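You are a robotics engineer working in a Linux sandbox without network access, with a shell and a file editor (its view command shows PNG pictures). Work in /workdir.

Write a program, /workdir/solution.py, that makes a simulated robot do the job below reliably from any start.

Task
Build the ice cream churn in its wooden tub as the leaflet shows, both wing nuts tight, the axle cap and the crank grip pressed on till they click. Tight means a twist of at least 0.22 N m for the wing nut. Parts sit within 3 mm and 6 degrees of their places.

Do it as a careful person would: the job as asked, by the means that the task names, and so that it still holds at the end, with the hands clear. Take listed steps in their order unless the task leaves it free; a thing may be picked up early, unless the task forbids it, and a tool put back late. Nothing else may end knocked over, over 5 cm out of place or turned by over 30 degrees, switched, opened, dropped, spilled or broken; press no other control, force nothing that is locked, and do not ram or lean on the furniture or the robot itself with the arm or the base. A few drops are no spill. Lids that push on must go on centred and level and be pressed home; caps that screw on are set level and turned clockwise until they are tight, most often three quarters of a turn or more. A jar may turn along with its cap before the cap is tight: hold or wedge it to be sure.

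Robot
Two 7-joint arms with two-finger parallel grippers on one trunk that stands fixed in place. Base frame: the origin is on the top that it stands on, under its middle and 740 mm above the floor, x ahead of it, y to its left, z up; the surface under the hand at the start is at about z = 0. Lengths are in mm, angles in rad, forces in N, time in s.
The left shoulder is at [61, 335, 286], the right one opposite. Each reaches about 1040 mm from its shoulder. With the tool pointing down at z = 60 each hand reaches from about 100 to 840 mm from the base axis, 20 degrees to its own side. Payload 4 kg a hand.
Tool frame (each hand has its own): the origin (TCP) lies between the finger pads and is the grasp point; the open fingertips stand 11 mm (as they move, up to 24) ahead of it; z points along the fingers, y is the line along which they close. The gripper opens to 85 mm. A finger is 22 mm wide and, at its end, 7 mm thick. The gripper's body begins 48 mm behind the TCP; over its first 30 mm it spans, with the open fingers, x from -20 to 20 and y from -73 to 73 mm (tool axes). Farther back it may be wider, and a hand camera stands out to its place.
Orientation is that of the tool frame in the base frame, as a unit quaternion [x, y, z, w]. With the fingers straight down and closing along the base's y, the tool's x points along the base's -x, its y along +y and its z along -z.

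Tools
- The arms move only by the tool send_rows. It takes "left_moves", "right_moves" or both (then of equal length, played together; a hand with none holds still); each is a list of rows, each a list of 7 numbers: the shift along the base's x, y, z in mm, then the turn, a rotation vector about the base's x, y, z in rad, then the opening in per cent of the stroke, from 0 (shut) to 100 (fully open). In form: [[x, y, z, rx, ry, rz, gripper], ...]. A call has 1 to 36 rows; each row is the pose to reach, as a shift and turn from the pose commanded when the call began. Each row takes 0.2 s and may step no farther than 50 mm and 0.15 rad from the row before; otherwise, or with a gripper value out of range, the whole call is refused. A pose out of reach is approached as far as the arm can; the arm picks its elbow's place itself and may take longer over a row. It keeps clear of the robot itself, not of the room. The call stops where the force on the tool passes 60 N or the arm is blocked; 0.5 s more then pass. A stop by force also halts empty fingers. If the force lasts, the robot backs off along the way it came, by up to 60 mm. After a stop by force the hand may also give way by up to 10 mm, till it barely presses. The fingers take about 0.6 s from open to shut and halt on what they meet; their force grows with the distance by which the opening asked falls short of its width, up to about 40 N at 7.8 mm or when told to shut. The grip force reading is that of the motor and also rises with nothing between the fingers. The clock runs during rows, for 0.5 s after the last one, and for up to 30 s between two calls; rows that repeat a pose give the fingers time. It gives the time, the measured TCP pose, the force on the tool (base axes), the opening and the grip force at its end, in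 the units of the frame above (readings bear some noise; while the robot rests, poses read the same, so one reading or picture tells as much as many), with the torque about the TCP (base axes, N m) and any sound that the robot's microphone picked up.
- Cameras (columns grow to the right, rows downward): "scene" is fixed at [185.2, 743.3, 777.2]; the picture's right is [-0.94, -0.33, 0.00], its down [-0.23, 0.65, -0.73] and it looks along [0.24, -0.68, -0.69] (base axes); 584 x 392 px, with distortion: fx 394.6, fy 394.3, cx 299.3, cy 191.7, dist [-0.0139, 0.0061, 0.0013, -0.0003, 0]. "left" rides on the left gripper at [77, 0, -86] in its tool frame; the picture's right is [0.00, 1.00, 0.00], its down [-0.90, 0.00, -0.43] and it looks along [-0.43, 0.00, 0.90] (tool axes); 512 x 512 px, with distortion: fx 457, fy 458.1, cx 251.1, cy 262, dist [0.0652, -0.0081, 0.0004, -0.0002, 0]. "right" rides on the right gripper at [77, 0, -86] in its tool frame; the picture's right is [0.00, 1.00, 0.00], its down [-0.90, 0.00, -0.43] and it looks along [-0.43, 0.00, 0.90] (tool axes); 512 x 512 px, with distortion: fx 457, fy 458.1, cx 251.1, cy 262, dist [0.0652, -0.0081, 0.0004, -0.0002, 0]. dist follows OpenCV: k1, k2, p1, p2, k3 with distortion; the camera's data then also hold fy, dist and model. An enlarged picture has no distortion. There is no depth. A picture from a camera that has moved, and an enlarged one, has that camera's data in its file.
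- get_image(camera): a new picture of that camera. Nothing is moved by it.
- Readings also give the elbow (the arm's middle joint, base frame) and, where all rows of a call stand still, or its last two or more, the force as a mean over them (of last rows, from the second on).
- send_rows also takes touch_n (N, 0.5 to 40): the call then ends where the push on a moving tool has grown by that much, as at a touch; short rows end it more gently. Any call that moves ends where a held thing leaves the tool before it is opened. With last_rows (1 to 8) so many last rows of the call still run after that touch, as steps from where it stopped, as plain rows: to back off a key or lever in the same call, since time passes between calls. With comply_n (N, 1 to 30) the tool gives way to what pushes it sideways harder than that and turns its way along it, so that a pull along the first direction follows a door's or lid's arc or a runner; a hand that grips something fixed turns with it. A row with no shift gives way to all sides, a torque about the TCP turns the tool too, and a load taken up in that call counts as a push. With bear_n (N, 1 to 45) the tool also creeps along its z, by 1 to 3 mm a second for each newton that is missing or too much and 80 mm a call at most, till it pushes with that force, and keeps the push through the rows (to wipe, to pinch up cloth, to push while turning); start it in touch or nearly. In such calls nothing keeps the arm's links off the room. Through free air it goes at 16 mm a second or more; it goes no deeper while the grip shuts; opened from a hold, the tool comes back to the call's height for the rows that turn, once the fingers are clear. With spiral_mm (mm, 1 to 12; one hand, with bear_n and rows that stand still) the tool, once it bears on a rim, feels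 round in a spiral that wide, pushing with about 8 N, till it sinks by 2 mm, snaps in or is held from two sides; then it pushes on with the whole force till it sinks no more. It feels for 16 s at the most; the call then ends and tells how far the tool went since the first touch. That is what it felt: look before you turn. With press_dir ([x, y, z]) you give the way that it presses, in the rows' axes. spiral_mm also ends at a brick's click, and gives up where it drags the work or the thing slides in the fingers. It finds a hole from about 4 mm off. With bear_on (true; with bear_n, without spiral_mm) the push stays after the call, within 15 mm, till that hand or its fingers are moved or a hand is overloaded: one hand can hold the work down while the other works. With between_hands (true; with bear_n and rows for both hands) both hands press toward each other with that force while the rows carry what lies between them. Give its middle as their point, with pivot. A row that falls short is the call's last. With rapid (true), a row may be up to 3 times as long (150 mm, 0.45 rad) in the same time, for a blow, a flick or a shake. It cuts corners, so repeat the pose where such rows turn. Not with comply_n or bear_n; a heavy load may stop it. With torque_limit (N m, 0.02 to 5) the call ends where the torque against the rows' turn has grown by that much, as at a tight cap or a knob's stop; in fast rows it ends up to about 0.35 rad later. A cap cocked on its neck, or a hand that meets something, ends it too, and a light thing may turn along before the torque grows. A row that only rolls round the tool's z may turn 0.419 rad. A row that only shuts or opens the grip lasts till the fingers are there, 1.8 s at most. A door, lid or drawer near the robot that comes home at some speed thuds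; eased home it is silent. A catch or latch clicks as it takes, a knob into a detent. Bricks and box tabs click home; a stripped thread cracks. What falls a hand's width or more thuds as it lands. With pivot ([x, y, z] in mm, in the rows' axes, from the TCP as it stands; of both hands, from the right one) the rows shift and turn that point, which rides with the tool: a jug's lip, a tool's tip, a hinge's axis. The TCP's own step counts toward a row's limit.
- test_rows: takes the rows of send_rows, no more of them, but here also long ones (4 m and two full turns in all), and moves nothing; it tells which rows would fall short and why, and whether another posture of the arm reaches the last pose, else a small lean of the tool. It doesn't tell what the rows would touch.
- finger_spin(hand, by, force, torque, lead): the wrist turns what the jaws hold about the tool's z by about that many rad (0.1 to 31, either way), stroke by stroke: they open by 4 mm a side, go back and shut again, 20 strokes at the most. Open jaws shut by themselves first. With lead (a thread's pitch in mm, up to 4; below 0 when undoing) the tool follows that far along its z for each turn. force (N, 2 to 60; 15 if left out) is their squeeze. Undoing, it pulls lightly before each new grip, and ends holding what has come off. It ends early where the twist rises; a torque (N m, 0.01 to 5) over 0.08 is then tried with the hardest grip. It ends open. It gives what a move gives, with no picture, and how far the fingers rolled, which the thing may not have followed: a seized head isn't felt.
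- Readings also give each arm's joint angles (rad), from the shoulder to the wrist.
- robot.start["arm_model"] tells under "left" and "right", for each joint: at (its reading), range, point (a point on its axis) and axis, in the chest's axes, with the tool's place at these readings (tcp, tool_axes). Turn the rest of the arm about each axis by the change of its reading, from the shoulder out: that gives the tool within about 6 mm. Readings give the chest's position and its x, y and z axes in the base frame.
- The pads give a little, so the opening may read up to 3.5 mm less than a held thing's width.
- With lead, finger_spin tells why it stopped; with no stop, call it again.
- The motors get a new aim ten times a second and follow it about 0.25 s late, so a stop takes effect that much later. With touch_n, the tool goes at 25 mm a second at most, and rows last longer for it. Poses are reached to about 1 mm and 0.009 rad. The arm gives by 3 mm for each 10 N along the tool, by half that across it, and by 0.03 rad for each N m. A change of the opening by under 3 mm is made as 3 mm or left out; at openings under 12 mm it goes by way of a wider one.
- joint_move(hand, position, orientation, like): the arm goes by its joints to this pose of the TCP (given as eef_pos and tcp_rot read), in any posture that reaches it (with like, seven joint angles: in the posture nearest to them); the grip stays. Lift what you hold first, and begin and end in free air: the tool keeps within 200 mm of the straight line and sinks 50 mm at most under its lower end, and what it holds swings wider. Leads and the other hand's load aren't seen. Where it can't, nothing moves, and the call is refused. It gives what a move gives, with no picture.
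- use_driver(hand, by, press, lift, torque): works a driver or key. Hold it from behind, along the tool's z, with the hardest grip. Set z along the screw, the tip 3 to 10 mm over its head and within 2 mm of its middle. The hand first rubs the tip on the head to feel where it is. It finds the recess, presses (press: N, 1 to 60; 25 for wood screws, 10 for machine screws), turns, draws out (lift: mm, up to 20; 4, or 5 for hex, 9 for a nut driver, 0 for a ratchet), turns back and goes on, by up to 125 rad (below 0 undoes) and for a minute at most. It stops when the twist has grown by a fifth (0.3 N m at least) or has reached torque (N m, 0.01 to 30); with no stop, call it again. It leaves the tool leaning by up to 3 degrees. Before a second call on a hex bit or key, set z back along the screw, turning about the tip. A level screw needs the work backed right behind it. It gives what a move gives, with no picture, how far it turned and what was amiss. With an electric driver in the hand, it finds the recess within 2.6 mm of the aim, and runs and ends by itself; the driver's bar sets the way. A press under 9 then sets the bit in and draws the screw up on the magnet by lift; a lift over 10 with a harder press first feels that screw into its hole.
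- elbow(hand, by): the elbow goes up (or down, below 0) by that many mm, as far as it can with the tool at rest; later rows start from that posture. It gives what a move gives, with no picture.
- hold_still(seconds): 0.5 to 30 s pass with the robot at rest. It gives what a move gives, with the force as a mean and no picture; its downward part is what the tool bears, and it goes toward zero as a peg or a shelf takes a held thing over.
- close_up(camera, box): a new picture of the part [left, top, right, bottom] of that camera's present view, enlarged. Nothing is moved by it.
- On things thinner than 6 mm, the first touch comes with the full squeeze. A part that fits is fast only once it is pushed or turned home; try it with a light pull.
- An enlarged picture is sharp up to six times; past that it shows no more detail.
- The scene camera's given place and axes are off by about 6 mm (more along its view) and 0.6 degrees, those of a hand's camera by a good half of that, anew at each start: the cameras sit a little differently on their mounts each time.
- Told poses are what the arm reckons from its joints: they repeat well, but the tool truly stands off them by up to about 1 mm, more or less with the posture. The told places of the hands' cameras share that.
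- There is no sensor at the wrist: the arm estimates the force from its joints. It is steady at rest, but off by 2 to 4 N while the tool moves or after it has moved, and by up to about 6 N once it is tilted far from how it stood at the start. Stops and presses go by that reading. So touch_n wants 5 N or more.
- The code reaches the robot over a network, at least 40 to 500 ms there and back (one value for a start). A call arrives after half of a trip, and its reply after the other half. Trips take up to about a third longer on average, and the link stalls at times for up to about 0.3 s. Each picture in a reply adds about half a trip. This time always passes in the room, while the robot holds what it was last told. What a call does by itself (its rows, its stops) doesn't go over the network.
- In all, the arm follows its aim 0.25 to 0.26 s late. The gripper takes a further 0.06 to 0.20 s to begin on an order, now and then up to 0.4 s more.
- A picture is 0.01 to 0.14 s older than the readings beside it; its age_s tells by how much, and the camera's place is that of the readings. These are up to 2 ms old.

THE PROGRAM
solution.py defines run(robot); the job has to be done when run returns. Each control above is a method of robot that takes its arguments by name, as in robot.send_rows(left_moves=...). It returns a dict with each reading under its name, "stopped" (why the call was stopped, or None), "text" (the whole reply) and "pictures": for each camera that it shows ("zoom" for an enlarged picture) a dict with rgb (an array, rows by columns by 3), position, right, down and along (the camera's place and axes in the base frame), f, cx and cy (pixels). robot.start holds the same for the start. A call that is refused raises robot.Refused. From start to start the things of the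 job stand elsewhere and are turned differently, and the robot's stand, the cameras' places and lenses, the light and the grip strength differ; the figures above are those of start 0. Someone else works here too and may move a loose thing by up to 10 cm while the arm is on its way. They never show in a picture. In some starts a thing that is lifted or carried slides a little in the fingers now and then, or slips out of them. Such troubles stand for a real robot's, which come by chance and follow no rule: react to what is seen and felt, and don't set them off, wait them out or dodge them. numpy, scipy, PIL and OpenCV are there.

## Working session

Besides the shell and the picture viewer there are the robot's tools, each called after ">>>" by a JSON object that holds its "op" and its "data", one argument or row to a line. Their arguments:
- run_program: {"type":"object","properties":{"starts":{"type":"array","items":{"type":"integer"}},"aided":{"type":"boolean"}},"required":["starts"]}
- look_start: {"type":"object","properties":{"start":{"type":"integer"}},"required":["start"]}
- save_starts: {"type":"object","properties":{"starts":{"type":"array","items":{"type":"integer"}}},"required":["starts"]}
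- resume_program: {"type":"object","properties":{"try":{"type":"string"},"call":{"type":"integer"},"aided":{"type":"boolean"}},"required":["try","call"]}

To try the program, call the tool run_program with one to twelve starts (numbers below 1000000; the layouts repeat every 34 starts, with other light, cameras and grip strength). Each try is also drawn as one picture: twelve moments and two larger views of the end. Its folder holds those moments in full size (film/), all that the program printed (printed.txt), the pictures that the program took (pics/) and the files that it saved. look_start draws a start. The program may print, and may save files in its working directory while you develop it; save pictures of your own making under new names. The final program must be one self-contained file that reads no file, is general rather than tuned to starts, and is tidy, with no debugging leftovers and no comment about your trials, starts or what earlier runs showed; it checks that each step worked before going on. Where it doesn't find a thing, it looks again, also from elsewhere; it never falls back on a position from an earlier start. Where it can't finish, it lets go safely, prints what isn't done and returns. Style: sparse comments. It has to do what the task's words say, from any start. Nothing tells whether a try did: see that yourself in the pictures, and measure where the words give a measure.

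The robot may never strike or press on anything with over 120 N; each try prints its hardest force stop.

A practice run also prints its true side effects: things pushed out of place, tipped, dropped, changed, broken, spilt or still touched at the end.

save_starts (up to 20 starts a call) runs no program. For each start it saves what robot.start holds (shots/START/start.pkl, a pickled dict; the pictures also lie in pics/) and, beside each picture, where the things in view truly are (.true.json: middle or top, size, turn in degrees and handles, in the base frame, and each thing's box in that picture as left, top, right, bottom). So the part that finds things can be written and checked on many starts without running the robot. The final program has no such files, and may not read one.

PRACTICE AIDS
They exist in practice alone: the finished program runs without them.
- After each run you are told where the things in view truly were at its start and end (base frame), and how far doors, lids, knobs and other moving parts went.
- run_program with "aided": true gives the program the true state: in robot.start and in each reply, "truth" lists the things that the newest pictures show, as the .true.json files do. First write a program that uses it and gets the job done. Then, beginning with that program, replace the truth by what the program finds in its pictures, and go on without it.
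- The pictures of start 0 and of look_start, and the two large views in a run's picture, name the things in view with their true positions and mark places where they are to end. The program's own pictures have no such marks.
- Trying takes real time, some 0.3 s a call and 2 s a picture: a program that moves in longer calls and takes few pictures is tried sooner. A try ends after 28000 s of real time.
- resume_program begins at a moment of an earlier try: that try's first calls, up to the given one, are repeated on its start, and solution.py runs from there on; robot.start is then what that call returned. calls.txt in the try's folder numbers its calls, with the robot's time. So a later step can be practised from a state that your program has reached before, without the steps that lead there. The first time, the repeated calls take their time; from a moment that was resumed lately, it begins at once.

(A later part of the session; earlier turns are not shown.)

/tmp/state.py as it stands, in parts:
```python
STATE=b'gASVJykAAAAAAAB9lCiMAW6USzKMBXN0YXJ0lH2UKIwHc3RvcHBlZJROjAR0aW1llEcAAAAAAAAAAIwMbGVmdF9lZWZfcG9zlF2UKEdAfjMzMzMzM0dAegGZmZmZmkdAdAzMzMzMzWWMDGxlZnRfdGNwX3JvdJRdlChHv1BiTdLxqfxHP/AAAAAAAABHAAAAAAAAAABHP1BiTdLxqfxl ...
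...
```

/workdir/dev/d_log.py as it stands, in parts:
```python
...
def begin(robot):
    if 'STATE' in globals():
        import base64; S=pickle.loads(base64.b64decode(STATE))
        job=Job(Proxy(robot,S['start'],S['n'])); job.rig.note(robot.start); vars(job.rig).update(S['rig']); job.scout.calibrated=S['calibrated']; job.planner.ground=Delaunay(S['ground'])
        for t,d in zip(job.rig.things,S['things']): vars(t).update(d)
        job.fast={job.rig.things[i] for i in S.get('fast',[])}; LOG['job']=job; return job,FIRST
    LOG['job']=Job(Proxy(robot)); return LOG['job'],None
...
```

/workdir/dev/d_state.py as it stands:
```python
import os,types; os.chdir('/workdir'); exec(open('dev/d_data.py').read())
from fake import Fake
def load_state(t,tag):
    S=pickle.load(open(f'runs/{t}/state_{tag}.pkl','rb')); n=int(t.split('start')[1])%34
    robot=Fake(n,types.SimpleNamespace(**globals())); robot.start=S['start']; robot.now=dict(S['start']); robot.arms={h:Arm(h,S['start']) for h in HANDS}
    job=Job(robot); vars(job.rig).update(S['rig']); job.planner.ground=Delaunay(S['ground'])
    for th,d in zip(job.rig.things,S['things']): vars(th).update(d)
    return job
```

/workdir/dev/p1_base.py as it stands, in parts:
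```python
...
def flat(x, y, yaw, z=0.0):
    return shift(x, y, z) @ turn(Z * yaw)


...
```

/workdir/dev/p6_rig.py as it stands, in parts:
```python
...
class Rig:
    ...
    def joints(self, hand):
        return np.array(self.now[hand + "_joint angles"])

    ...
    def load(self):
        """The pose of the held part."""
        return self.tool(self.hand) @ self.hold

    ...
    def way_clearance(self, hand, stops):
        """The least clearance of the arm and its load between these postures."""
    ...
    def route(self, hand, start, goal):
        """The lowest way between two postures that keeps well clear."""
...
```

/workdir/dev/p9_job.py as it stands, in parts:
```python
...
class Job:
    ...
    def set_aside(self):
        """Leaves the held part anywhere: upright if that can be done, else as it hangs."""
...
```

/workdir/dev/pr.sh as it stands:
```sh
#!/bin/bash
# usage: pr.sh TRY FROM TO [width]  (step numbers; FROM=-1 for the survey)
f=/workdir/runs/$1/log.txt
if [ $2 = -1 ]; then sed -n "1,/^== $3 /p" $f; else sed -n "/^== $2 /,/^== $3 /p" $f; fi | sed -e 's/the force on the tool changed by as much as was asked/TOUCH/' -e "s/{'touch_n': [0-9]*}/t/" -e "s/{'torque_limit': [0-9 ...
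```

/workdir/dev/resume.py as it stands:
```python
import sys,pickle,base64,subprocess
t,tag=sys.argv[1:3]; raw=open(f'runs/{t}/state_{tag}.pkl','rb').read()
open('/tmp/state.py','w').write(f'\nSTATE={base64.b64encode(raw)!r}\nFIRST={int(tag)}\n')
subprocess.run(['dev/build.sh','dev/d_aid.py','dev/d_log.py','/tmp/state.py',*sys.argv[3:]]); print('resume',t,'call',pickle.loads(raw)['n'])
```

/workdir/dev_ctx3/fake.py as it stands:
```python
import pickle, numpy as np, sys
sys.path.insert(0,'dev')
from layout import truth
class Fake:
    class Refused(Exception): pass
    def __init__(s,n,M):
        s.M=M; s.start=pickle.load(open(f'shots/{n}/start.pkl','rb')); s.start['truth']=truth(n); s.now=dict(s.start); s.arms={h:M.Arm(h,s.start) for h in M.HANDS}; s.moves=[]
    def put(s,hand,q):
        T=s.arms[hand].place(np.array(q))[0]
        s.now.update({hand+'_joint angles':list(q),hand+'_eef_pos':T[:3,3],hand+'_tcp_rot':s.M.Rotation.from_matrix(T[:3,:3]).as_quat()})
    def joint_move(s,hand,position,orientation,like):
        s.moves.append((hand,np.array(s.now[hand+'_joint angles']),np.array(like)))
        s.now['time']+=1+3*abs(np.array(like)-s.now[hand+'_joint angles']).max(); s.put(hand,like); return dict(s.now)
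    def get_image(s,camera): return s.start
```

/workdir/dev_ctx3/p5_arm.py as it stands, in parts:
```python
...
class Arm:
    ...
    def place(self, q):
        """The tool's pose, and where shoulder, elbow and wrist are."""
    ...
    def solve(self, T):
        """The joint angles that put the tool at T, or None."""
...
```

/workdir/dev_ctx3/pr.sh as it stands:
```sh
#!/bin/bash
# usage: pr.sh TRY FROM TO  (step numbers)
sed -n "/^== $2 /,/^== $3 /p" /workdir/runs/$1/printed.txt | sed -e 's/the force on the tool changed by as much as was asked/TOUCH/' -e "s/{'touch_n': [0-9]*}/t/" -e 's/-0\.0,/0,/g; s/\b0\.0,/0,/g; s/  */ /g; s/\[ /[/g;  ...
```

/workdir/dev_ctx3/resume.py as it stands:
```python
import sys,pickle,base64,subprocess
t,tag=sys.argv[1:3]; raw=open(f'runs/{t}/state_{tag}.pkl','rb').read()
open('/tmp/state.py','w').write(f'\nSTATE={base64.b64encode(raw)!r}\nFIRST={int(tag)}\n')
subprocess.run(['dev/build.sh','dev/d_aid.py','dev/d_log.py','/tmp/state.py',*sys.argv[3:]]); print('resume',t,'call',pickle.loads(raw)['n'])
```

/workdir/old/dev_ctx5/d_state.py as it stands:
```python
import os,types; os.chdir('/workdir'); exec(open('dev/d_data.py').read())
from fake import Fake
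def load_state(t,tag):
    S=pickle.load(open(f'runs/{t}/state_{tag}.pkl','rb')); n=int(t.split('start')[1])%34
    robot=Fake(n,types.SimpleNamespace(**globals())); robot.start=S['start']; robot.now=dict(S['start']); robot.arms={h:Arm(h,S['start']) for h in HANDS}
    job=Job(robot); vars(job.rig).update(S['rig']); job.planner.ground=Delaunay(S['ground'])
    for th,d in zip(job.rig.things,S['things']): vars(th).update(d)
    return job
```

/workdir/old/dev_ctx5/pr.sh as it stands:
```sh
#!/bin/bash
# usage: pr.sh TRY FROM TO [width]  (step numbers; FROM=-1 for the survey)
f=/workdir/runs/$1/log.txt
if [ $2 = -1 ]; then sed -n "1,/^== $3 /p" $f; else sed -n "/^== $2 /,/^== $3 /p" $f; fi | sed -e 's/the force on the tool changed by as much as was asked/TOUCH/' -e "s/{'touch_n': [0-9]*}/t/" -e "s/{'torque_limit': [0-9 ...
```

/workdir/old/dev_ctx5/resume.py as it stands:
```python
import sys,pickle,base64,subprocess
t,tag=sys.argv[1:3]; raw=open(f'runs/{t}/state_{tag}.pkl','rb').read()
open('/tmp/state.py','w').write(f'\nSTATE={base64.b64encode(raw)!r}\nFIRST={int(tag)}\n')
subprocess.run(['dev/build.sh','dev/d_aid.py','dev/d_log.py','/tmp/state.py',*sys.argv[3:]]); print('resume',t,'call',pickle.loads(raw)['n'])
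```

```bash
cd /workdir; ls runs/024_start17/pics; cat > /tmp/a.py <<'E'
exec(open('/workdir/dev/d_state.py').read())
job=load_state('023_start17',5); rig=job.rig; step=STEPS[5]
r=pickle.load(open('runs/023_start17/dbg106.pkl','rb'))
part=[p for p in job.scout.parts if p.kind is BRIDGE][0]; part.T=r['F']; rig.hand='left'
tool=r['views'][0]['T']@inv(rig.mount['left'])
arm=rig.arms['left']; rig.held=part; rig.hold=inv(tool)@r['F']; rig.opening['left']=0; rig.now['left_grip_width']=10
q=arm.solve(tool); print(q,arm.place(q)[1]); g=arm.solve(flat(329,80,-PI/2,30)@inv(rig.hold))
for p in rig.route('left',q,g): print(p,arm.place(p)[0][:3,3],arm.place(p)[1][1:],rig.way_clearance('left',[p]))
p=np.array([0.127, 1.326, 0.052, 0.435, -0.562, 0.955, -2.389]); print(arm.place(p)[1],rig.way_clearance('left',[p]),arm.low,arm.high)
E
python3 /tmp/a.py; python3 - <<'E'
import cv2,glob,numpy as np
f=sorted(glob.glob('/workdir/runs/024_start17/pics/*.png')); a=[cv2.imread(x) for x in f[-2:]]
cv2.imwrite('/tmp/m.png',np.hstack([cv2.resize(x,(int(x.shape[1]*600/x.shape[0]),600)) for x in a]))
E
```

```text
291_scene.json
291_scene.png
292_left.json
292_left.png
[ 0.13  1.43  0.    0.31 -0.58  0.77 -2.29] [array([ 61.03, 335.2 , 285.9 ]), array([474.29, 282.77, 345.36]), array([780.85, 237.24, 292.41])]
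[ 0.13  1.43  0.    0.31 -0.58  0.77 -2.29] [951.93  95.75  76.76] [array([474.29, 282.77, 345.36]), array([780.85, 237.24, 292.41])] 28.632353372621647
[ 0.1   0.85  0.    0.57 -0.47  1.06 -2.46] [855.16 121.17 395.01] [array([375.91, 301.92, 562.91]), array([684.19, 262.7 , 610.71])] 60.0
[ 0.35  0.4   0.    1.38 -0.56  1.95 -0.81] [296.14  78.91 395.02] [array([215.49, 278.18, 673.66]), array([501.81, 165.18, 609.61])] 60.0
[ 0.41  0.92  0.    1.57 -0.56  1.32 -0.47] [337.18  35.16  74.89] [array([370.74, 202.47, 539.92]), array([542.78, 121.46, 289.53])] 27.08771402814859
[array([ 61.03, 335.2 , 285.9 ]), array([466.04, 283.3 , 387.61]), array([772.3 , 244.37, 328.05])] 14.953537047281685 [-2.95 -2.1  -2.95  0.13 -2.95 -1.96 -2.85] [2.95 2.1  2.95 2.43 2.95 1.96 2.85]
```

View /tmp/m.png

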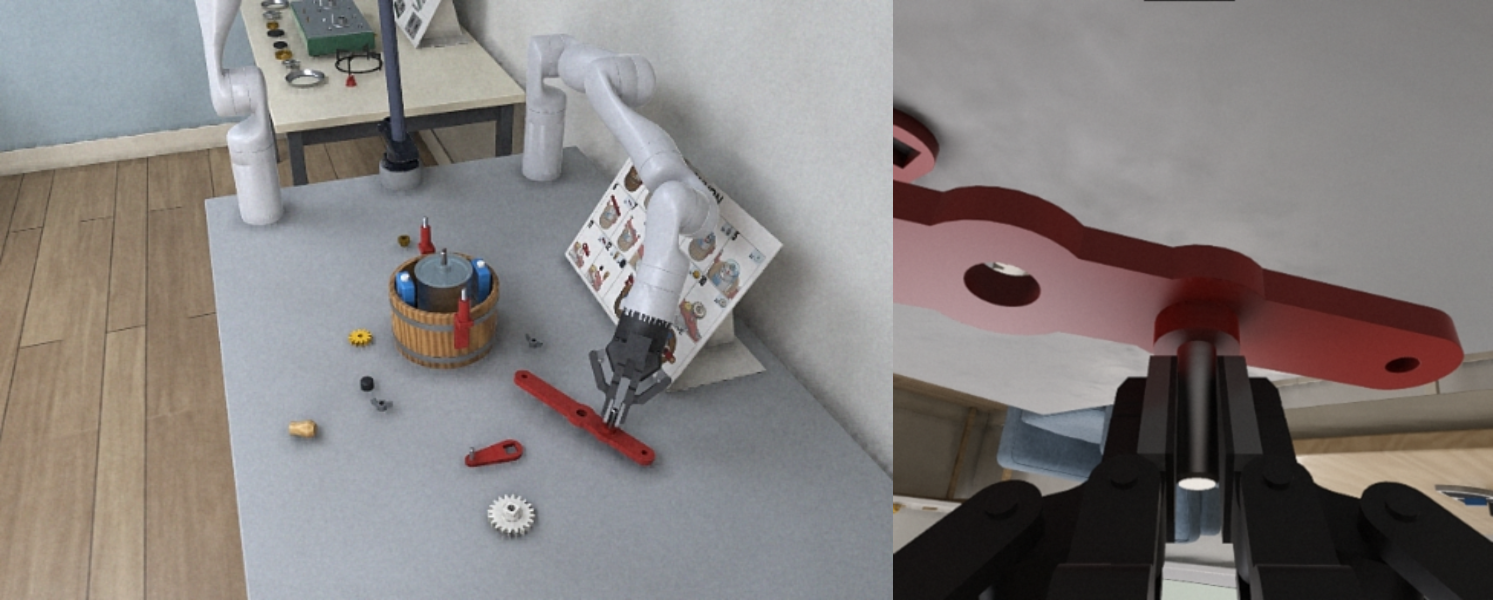

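```bash
cd /workdir; bash dev/pr.sh 023_start17 5 6 200 | sed -n '35,80p' | grep -v "^!!" | cut -c1-150; cat > solution.py <<'E'
import numpy as np
def run(robot):
    def show(r): print(r['time'],r['left_joint angles'],r['left_eef_pos'],r['left_wrist_force'],r['stopped'])
    show(robot.start)
    for k in range(3): show(robot.hold_still(seconds=0.5))
    print(robot.start['text'][:600])
E
```

```text
398 #253 lift_clear l [1.2,-1.2,28.8,0.0] t part=[861.9 81.2 112] F=[-2.9,-0.9,-1.6] w=10.1 
401 #254 swing_to l J part=[876.2 78.8 340] F=[-1.7,-1.7,-4.9] w=10.1 
401 #255 swing_to l J part=[876.2 78.8 340] F=[-1.7,-1.7,-4.9] w=10.1 
403 #256 lift_clear l [1.2,1.2,21.2,0.0] t part=[879 80.2 366.9] F=[-2.7,-0.8,-2.4] w=10.1 
403 #257 swing_to l J part=[879 80.2 366.9] F=[-2.7,-0.8,-2.4] w=10.1 
404 #258 lift_clear l [1.2,1.2,1.2,0.0] t part=[879.7 81.5 368.9] F=[-4.2,-0.9,-1.1] w=10.1 
404 #259 swing_to l J part=[879.7 81.5 368.9] F=[-4.2,-0.9,-1.1] w=10.1 
406 #260 lift_clear l [1.2,1.2,1.2,0.0] t part=[880.7 83.2 368.9] F=[-3.6,0.8,-1.3] w=10.1 
406 #261 swing_to l J part=[880.7 83.2 368.9] F=[-3.6,0.8,-1.3] w=10.1 
409 #262 lift_clear l [1.2,1.2,1.2,0.0] t part=[881.7 83.9 370] F=[-3.1,0.9,-1.6] w=10.1 
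409 #263 swing_to l J part=[881.7 83.9 370] F=[-3.1,0.9,-1.6] w=10.1 
411 #264 lift_clear l [1.2,1.2,1.2,0.0] t part=[882.6 84.9 370.9] F=[-3.1,0.5,-1.2] w=10.1 
411 #265 swing_to l J part=[882.6 84.9 370.9] F=[-3.1,0.5,-1.2] w=10.1 
413 #266 lift_clear l [1.2,1.2,1.2,0.0] t part=[882.4 84.7 370.9] F=[-2.9,0.4,-1.4] w=10.1 
413 #267 swing_to l J part=[882.4 84.7 370.9] F=[-2.9,0.4,-1.4] w=10.1 
415 #268 lift_clear l [1.2,1.2,1.2,0.0] t part=[883.2 86.7 371.8] F=[-3.5,0.2,-2.0] w=10.1 
415 #269 swing_to l J part=[883.2 86.7 371.8] F=[-3.5,0.2,-2.0] w=10.1 
417 #270 lift_clear l [1.2,1.2,1.2,0.0] t part=[883.7 87.2 372.2] F=[-3.3,-0.5,-2.0] w=10.1 
417 #271 swing_to l J part=[883.7 87.2 372.2] F=[-3.3,-0.5,-2.0] w=10.1 
419 #272 lift_clear l [1.2,1.2,1.2,0.0] t part=[884.7 87.9 373.8] F=[-3.2,0.5,-1.9] w=10.1 
419 #273 swing_to l J part=[884.7 87.9 373.8] F=[-3.2,0.5,-1.9] w=10.1 
421 #274 lift_clear l [1.2,1.2,1.2,0.0] t part=[884.8 88.1 373.6] F=[-3.4,0.3,-2.0] w=10.1 
421 #275 swing_to l J part=[884.8 88.1 373.6] F=[-3.4,0.3,-2.0] w=10.1 
435 #276 let_go l [1.2,1.2,-298.8,0.0] t part=[885.1 90.1 74.5] F=[-3.8,1.9,-0.2] w=10.1 
436 #277 back_off l [0,0,0,0.0] tcp=[915.4 118.6 123.4] F=[-4.2,0.9,1.7] w=17.9 
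438 #278 back_off l [-14.1,12.5,15.8,0.0] tcp=[900.9 131.2 139.3] F=[-2.6,0.5,0.1] w=17.9 
cpu 48.676824507
```

>>> {"op": "resume_program", "data": {
  "try": "023_start17",
  "call": 252
}}

```text
start 17: the program ran to its end; ended at 400 s after 3 calls; force stops 0; side effects: ic bridge is still touched; picture: runs/025_start17/film.png
truly, at the start (base frame, mm): freezer block middle [317.0, 245.0, 66.0], turned -97.0 degrees; freezer block middle [178.0, 84.0, 66.0], turned 131.0 degrees; cream can middle [530.0, -337.0, 64.0], turned 167.0 degrees; churn paddle middle [671.0, 160.0, 86.0], turned 89.0 degrees; clear churn cover middle [481.0, 129.0, 11.0], turned -121.0 degrees; churn bridge middle [916.0, 66.0, 26.0], turned 28.0 degrees; brass bush middle [273.0, -62.0, 9.0], turned -83.0 degrees; small gear middle [547.0, -211.0, 5.0], turned 55.0 degrees; large gear middle [985.0, -88.0, 11.0], turned 39.0 degrees; crank arm middle [872.0, -75.0, 15.0], turned -88.0 degrees; wing nut middle [650.0, 77.0, 9.0], turned 27.0 degrees; wing nut middle [723.0, -212.0, 9.0], turned -121.0 degrees; axle cap middle [668.0, -224.0, 8.0], turned -52.0 degrees; wooden crank grip middle [744.0, -339.0, 12.0], turned -116.0 degrees; churn tub middle [600.0, -55.0, 90.0], turned 0.0 degrees; leaflet middle [619.0, 334.0, 133.0], turned -1.0 degrees
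truly, at the end (base frame, mm): freezer block middle [577.0, 1.0, 78.0], turned -180.0 degrees; freezer block middle [577.0, -131.0, 78.0], turned 0.0 degrees; cream can middle [577.0, -64.0, 76.0], turned 153.0 degrees; churn paddle middle [577.0, -63.0, 102.0], turned 1.0 degrees; clear churn cover middle [576.0, -64.0, 145.0], turned -120.0 degrees; churn bridge middle [869.0, 75.0, 106.0], turned 32.0 degrees; brass bush middle [273.0, -62.0, 9.0], turned -83.0 degrees; small gear middle [547.0, -211.0, 5.0], turned 55.0 degrees; large gear middle [985.0, -88.0, 11.0], turned 39.0 degrees; crank arm middle [872.0, -75.0, 15.0], turned -88.0 degrees; wing nut middle [650.0, 77.0, 9.0], turned 27.0 degrees; wing nut middle [723.0, -212.0, 9.0], turned -121.0 degrees; axle cap middle [668.0, -224.0, 8.0], turned -52.0 degrees; wooden crank grip middle [744.0, -339.0, 12.0], turned -116.0 degrees; leaflet middle [619.0, 334.0, 133.0], turned -1.0 degrees; churn tub middle [576.0, -64.0, 90.0], turned 0.0 degrees
396.4 [0.127, 1.326, 0.052, 0.435, -0.562, 0.955, -2.389] [892.1, 107.5, 77.3] [2.4, -2.2, -4.3] stopped (left hand): the arm was blocked; the commanded pose is now the measured one
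397.6 [0.122, 1.26, 0.049, 0.44, -0.565, 0.948, -2.382] [905.9, 108.9, 134.2] [-3.2, 2.1, 1.4] None
398.8 [0.122, 1.265, 0.047, 0.45, -0.567, 0.939, -2.377] [904.1, 108.7, 125.5] [-2.7, -0.1, -1.4] None
399.9 [0.122, 1.267, 0.047, 0.45, -0.567, 0.939, -2.377] [904.0, 108.7, 125.1] [-2.8, -0.2, -1.3] None
time: 396.4
left_eef_pos: [892.1, 107.5, 77.3]
left_tcp_rot: [0.303, 0.901, -0.155, 0.267]
left_wrist_force: [2.4, -2.2, -4.3]
left_ft_torque: [0.16, -0.21, -0.01]
left_grip_width: 10.1
left_grip_force: 33.1
left_joint angles: [0.127, 1.326, 0.052, 0.435, -0.562, 0.955, -2.389]
left_elbow: [466.1, 282.9, 386.9]
right_eef_pos: [303.6, -328.9, 1048.1]
right_tcp_rot: [0.61, 0.207, 0.724, 0.246]
right_wrist_force: [-0.8, 0.2, -3.7]
right_ft_torque: [-0.43, -0.91, -0.03]
right_grip_width: 12.0
right_grip_force: 0.1
right_joint angles: [0.012, -0.302, -0.009, 0.503, 0.024, 1.197, 0.648]
right_elbow:
```

```bash
cd /workdir; cat > /tmp/e.py <<'E'

def run(robot):
    s=dict(robot.start); import pickle,base64; S=pickle.loads(base64.b64decode(STATE))
    arm=Arm('left',S['start']); q0=np.array(s['left_joint angles']); print(q0,s['left_eef_pos'])
    goal=np.array([0.35,0.4,0,1.38,-0.56,1.95,-0.81])
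    def go(q):
        T=arm.place(q)[0]
        try: r=robot.joint_move(hand='left',position=T[:3,3].tolist(),orientation=Rotation.from_matrix(T[:3,:3]).as_quat().tolist(),like=q.tolist()); print('ok',q,r['left_joint angles'],r['time'],r['stopped']); return True
        except robot.Refused as e: print('refused',q,T[:3,3],e)
    for f in (1,0.75,0.5,0.25,0.1):
        if go(q0+f*(goal-q0)): break
    for g in np.arange(f+0.1,1.01,0.1): go(q0+g*(goal-q0))
E
python3 dev/resume.py 023_start17 5 /tmp/e.py
```

```text
2065 solution.py
resume 023_start17 call 227
```

>>> {"op": "resume_program", "data": {
  "try": "023_start17",
  "call": 254
}}

```text
start 17: the program ran to its end; ended at 406 s after 1 calls; force stops 0; side effects: ic bridge is still touched; picture: runs/026_start17/film.png
truly, at the start (base frame, mm): freezer block middle [317.0, 245.0, 66.0], turned -97.0 degrees; freezer block middle [178.0, 84.0, 66.0], turned 131.0 degrees; cream can middle [530.0, -337.0, 64.0], turned 167.0 degrees; churn paddle middle [671.0, 160.0, 86.0], turned 89.0 degrees; clear churn cover middle [481.0, 129.0, 11.0], turned -121.0 degrees; churn bridge middle [916.0, 66.0, 26.0], turned 28.0 degrees; brass bush middle [273.0, -62.0, 9.0], turned -83.0 degrees; small gear middle [547.0, -211.0, 5.0], turned 55.0 degrees; large gear middle [985.0, -88.0, 11.0], turned 39.0 degrees; crank arm middle [872.0, -75.0, 15.0], turned -88.0 degrees; wing nut middle [650.0, 77.0, 9.0], turned 27.0 degrees; wing nut middle [723.0, -212.0, 9.0], turned -121.0 degrees; axle cap middle [668.0, -224.0, 8.0], turned -52.0 degrees; wooden crank grip middle [744.0, -339.0, 12.0], turned -116.0 degrees; churn tub middle [600.0, -55.0, 90.0], turned 0.0 degrees; leaflet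 middle [619.0, 334.0, 133.0], turned -1.0 degrees
truly, at the end (base frame, mm): freezer block middle [577.0, 1.0, 78.0], turned -180.0 degrees; freezer block middle [577.0, -131.0, 78.0], turned 0.0 degrees; cream can middle [577.0, -64.0, 76.0], turned 153.0 degrees; churn paddle middle [577.0, -63.0, 102.0], turned 1.0 degrees; clear churn cover middle [576.0, -64.0, 145.0], turned -120.0 degrees; churn bridge middle [281.0, 122.0, 370.0], turned -85.0 degrees; brass bush middle [273.0, -62.0, 9.0], turned -83.0 degrees; small gear middle [547.0, -211.0, 5.0], turned 55.0 degrees; large gear middle [985.0, -88.0, 11.0], turned 39.0 degrees; crank arm middle [872.0, -75.0, 15.0], turned -88.0 degrees; wing nut middle [650.0, 77.0, 9.0], turned 27.0 degrees; wing nut middle [723.0, -212.0, 9.0], turned -121.0 degrees; axle cap middle [668.0, -224.0, 8.0], turned -52.0 degrees; wooden crank grip middle [744.0, -339.0, 12.0], turned -116.0 degrees
[ 0.13  0.99  0.06  0.36 -0.55  1.03 -2.44] [907.5, 107.1, 388.1]
ok [ 0.35  0.4   0.    1.38 -0.56  1.95 -0.81] [0.328, 0.403, -0.033, 1.379, -0.553, 1.943, -0.817] 406.2 None
```

```bash
cd /workdir; cat > /tmp/e.py <<'E'

def run(robot):
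    job,_=begin(robot); rig=job.rig
    part=[p for p in job.scout.parts if p.kind is BRIDGE][0]
    rig.hand='left'; rig.held=part; rig.hold=HOLD; rig.opening['left']=0; rig.squeezed=10; rig.aimed['left']=rig.tool('left')[:3,3]; part.T=rig.load
    sw=Rig.swing_to
    def swing(self,hand,goal):
        print('swing',self.joints(hand),'->',goal,self.arms[hand].place(goal)[0][:3,3],self.way_clearance(hand,[self.joints(hand),goal]))
        try: sw(self,hand,goal)
        except Trouble as t:
            print(t); q0=self.joints(hand); arm=self.arms[hand]
            for g in np.arange(0.1,1.01,0.1):
                q=q0+g*(goal-q0); T=arm.place(q)[0]
                try: robot.joint_move(hand='left',position=T[:3,3].tolist(),orientation=Rotation.from_matrix(T[:3,:3]).as_quat().tolist(),like=q.tolist()); print('ok',T[:3,3])
                except robot.Refused as e: print('refused',q,T[:3,3],e)
            raise SystemExit
    Rig.swing_to=swing
    try: job.set_aside()
    except SystemExit: pass
E
python3 - <<'E' >> /tmp/e.py
exec(open('/workdir/dev/d_state.py').read())
job=load_state('023_start17',5); r=pickle.load(open('runs/023_start17/dbg106.pkl','rb'))
print('HOLD=np.array(',(inv(r['views'][0]['T']@inv(job.rig.mount['left']))@r['F']).tolist(),')')
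E
python3 dev/resume.py 023_start17 5 /tmp/e.py
```

```text
2073 solution.py
resume 023_start17 call 227
```

>>> {"op": "resume_program", "data": {
  "try": "023_start17",
  "call": 254
}}

```text
start 17: the program ran to its end; ended at 420 s after 9 calls; force stops 0; side effects: none; picture: runs/027_start17/film.png
truly, at the start (base frame, mm): freezer block middle [317.0, 245.0, 66.0], turned -97.0 degrees; freezer block middle [178.0, 84.0, 66.0], turned 131.0 degrees; cream can middle [530.0, -337.0, 64.0], turned 167.0 degrees; churn paddle middle [671.0, 160.0, 86.0], turned 89.0 degrees; clear churn cover middle [481.0, 129.0, 11.0], turned -121.0 degrees; churn bridge middle [916.0, 66.0, 26.0], turned 28.0 degrees; brass bush middle [273.0, -62.0, 9.0], turned -83.0 degrees; small gear middle [547.0, -211.0, 5.0], turned 55.0 degrees; large gear middle [985.0, -88.0, 11.0], turned 39.0 degrees; crank arm middle [872.0, -75.0, 15.0], turned -88.0 degrees; wing nut middle [650.0, 77.0, 9.0], turned 27.0 degrees; wing nut middle [723.0, -212.0, 9.0], turned -121.0 degrees; axle cap middle [668.0, -224.0, 8.0], turned -52.0 degrees; wooden crank grip middle [744.0, -339.0, 12.0], turned -116.0 degrees; churn tub middle [600.0, -55.0, 90.0], turned 0.0 degrees; leaflet middle [619.0, 334.0, 133.0], turned -1.0 degrees
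truly, at the end (base frame, mm): freezer block middle [577.0, 1.0, 78.0], turned -180.0 degrees; freezer block middle [577.0, -131.0, 78.0], turned 0.0 degrees; cream can middle [577.0, -64.0, 76.0], turned 153.0 degrees; churn paddle middle [577.0, -63.0, 102.0], turned 1.0 degrees; clear churn cover middle [576.0, -64.0, 145.0], turned -120.0 degrees; churn bridge middle [327.0, 80.0, 26.0], turned -90.0 degrees; brass bush middle [273.0, -62.0, 9.0], turned -83.0 degrees; small gear middle [547.0, -211.0, 5.0], turned 55.0 degrees; large gear middle [985.0, -88.0, 11.0], turned 39.0 degrees; crank arm middle [872.0, -75.0, 15.0], turned -88.0 degrees; wing nut middle [650.0, 77.0, 9.0], turned 27.0 degrees; wing nut middle [723.0, -212.0, 9.0], turned -121.0 degrees; axle cap middle [668.0, -224.0, 8.0], turned -52.0 degrees; wooden crank grip middle [744.0, -339.0, 12.0], turned -116.0 degrees; churn tub middle [576.0, -64.0, 90.0], turned 0.0 degrees; leaflet middle [619.0, 334.0, 133.0], turned -1.0 degrees
swing [ 0.12  1.03  0.07  0.21 -0.54  1.12 -2.49] -> [ 0.41  0.59  0.    1.36 -0.56  1.78 -0.75] [337.24  34.7  305.02] 43.224935077945645
swing [ 0.4   0.59 -0.01  1.36 -0.56  1.77 -0.76] -> [ 0.41  0.92  0.    1.57 -0.56  1.32 -0.47] [337.17  34.7   74.89] 27.087893940528826
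```

```bash
cd /workdir; grep -h " crank d=" runs/02[13]_start*/log.txt | grep -v "locate_c" | cut -c1-220 | sed 's/  */ /g' | head -30; cat runs/021_start6/printed.txt | head -20
```

```text
 [191] locate_approach crank d=[-1.9 -0.7 -0. -0. -0. 0. ] sc=0.62>0.90/292 at [ 349.7 -458.7 -0. 0. 0. -139.8] true-est=[-1.1 -0.9 0. ] yaw=-140.0 tilt=0
 [192] approach crank d=[ 0. -0.1 -0.7 -0. 0. -0.1] sc=0.87>0.90/293 at [ 349.7 -458.8 -0.7 -0. 0. -139.9] true-est=[-1. -0.8 0.7] yaw=-140.0 tilt=0
 [193] measure_hold crank d=[ 0.1 0.5 0.9 -0. 0.1 0.8] sc=0.52>0.86/232 at [ 350. -459.2 29.6 0.6 -0.3 -140.7] true-est=[-1. -0.8 0.6] yaw=-141.0 tilt=0
 [194] measure_hold crank d=[-0.1 0.2 0.3 0. 0.1 0.1] sc=0.83>0.86/230 at [ 425.5 -285.8 233.3 0.2 -0. -44.8] true-est=[ 1.3 -2.1 0.7] yaw=-45.0 tilt=0
 [197] measure_hold crank d=[-0.1 0. 0. 0. 0.1 0. ] sc=0.82>0.82/232 at [ 384.4 -246.7 232.9 0. 0.5 -44.4] true-est=[ 1.2 -2.4 1.3] yaw=-44.0 tilt=0
 [198] measure crank d=[ 0.5 -1.4 -0.1 0.6 0.3 0.3] sc=0.38>0.46/251 at [ 385.2 -248. 191.1 0.1 0.4 -44.1] true-est=[ 0.3 -3.1 0.1] yaw=-46.0 tilt=9
 [220] pinpoint crank d=[ 1. -3.4 0. -0. 0. -0. ] sc=0.09>0.48/16 at [ 384.6 -251.4 192. -0. 0. -44.2] true-est=[ 1. 2.2 -1. ] yaw=-45.0 tilt=2
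 [154] locate_approach crank d=[-1. -0.6 -0. 0. -0. -0.2] sc=0.41>0.90/292 at [ 670.1 -228.3 -0. 0. 0. -89.5] true-est=[-0.3 0.3 0. ] yaw=-89.0 tilt=0
 [155] approach crank d=[-0.1 -0. -0.6 0. -0. -0. ] sc=0.50>0.65/293 at [ 669.9 -228.3 -0.6 0. 0. -89.5] true-est=[-0.2 0.3 0.6] yaw=-89.0 tilt=0
 [156] measure_hold crank d=[-0.1 0. -0.4 0. -0.1 -0. ] sc=0.73>0.82/237 at [ 669.9 -228.3 30.3 0.2 -0.1 -89.5] true-est=[-0. 0.3 -0.3] yaw=-89.0 tilt=0
 [157] measure_hold crank d=[-0. 0. 0. 0. -0. 0.] sc=0.82>0.82/237 at [ 346.3 -104.1 233.4 0.1 -0.1 -90.1] true-est=[-0.2 0.1 -0.3] yaw=-90.0 tilt=0
 [160] measure_hold crank d=[-0. -0. 0. 0. 0.1 -0. ] sc=0.77>0.77/237 at [345.8 -49.4 233.1 0.1 0. -90. ] true-est=[ 0.2 0.4 -0. ] yaw=-90.0 tilt=0
 [161] measure crank d=[ 0.3 -1.5 -0.5 2.5 -0.7 -0.9] sc=0.42>0.70/265 at [346.9 -50.6 191.6 2.4 1.3 -90.9] true-est=[-0.3 1.2 0.6] yaw=-90.0 tilt=6
 [160] locate_approach crank d=[0.2 0.1 0. 0. 0. 0. ] sc=0.93>0.95/292 at [251.4 223.9 0. 0. 0. 116.6] true-est=[ 0.7 -0. -0. ] yaw=117.0 tilt=0
 [161] approach crank d=[ 0.1 -0.1 0.3 0. 0. -0. ] sc=0.86>0.89/293 at [251.5 223.8 0.3 0. -0. 116.5] true-est=[ 0.6 0.1 -0.3] yaw=117.0 tilt=0
 [162] measure_hold crank d=[ 0. 0. -0.2 0. -0.3 -0.1] sc=0.84>0.86/223 at [251.3 224. 30.6 0.2 -0.2 116.8] true-est=[-0.2 -0. -0.7] yaw=117.0 tilt=0
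 [163] measure_hold crank d=[-0. 0. 0.2 0. 0.2 -0. ] sc=0.84>0.84/223 at [ 447.5 4.8 232.3 0.7 0.3 -179.7] true-est=[ 0.7 0.4 -0.1] yaw=-180.0 tilt=1
 [166] measure_hold crank d=[-0. -0. 0. 0. 0.2 -0. ] sc=0.78>0.78/225 at [ 502.8 5. 232.9 0.5 -0.5 -179.7] true-est=[0.3 0.1 0.2] yaw=-180.0 tilt=0
 [167] measure crank d=[-1.5 0.2 -0.3 0.5 -2. 1.6] sc=0.52>0.72/252 at [ 501.5 5.5 191.9 3.5 0.5 -178.1] true-est=[ 1. -0.5 -0.8] yaw=-179.0 tilt=7
 [190] pinpoint crank d=[-2.1 1.4 0. 0. 0. -0. ] sc=0.06>0.69/16 at [ 501.4 6.9 192. 0. -0. -178.1] true-est=[ 0.6 -1. -1. ] yaw=-179.0 tilt=2
 [217] pinpoint crank d=[ 1.4 4. 0. 0. -0. 0. ] sc=-0.09>0.68/16 at [ 503.3 10.6 192. 0. -0. -178.1] true-est=[-193.3 -92.7 -192. ] yaw=-134.0 tilt=0
 [243] pinpoint crank d=[-2.9 1.9 0. 0. -0. 0. ] sc=-0.06>0.65/16 at [ 500.4 12.4 192. 0. -0. -178.1] true-est=[-190.4 -94.5 -192. ] yaw=-134.0 tilt=0
Trouble: [208s] the freezer block left the fingers.
Trouble: [1063s] the large gear left the fingers.
Trouble: [1090s] the large gear left the fingers.
done
```

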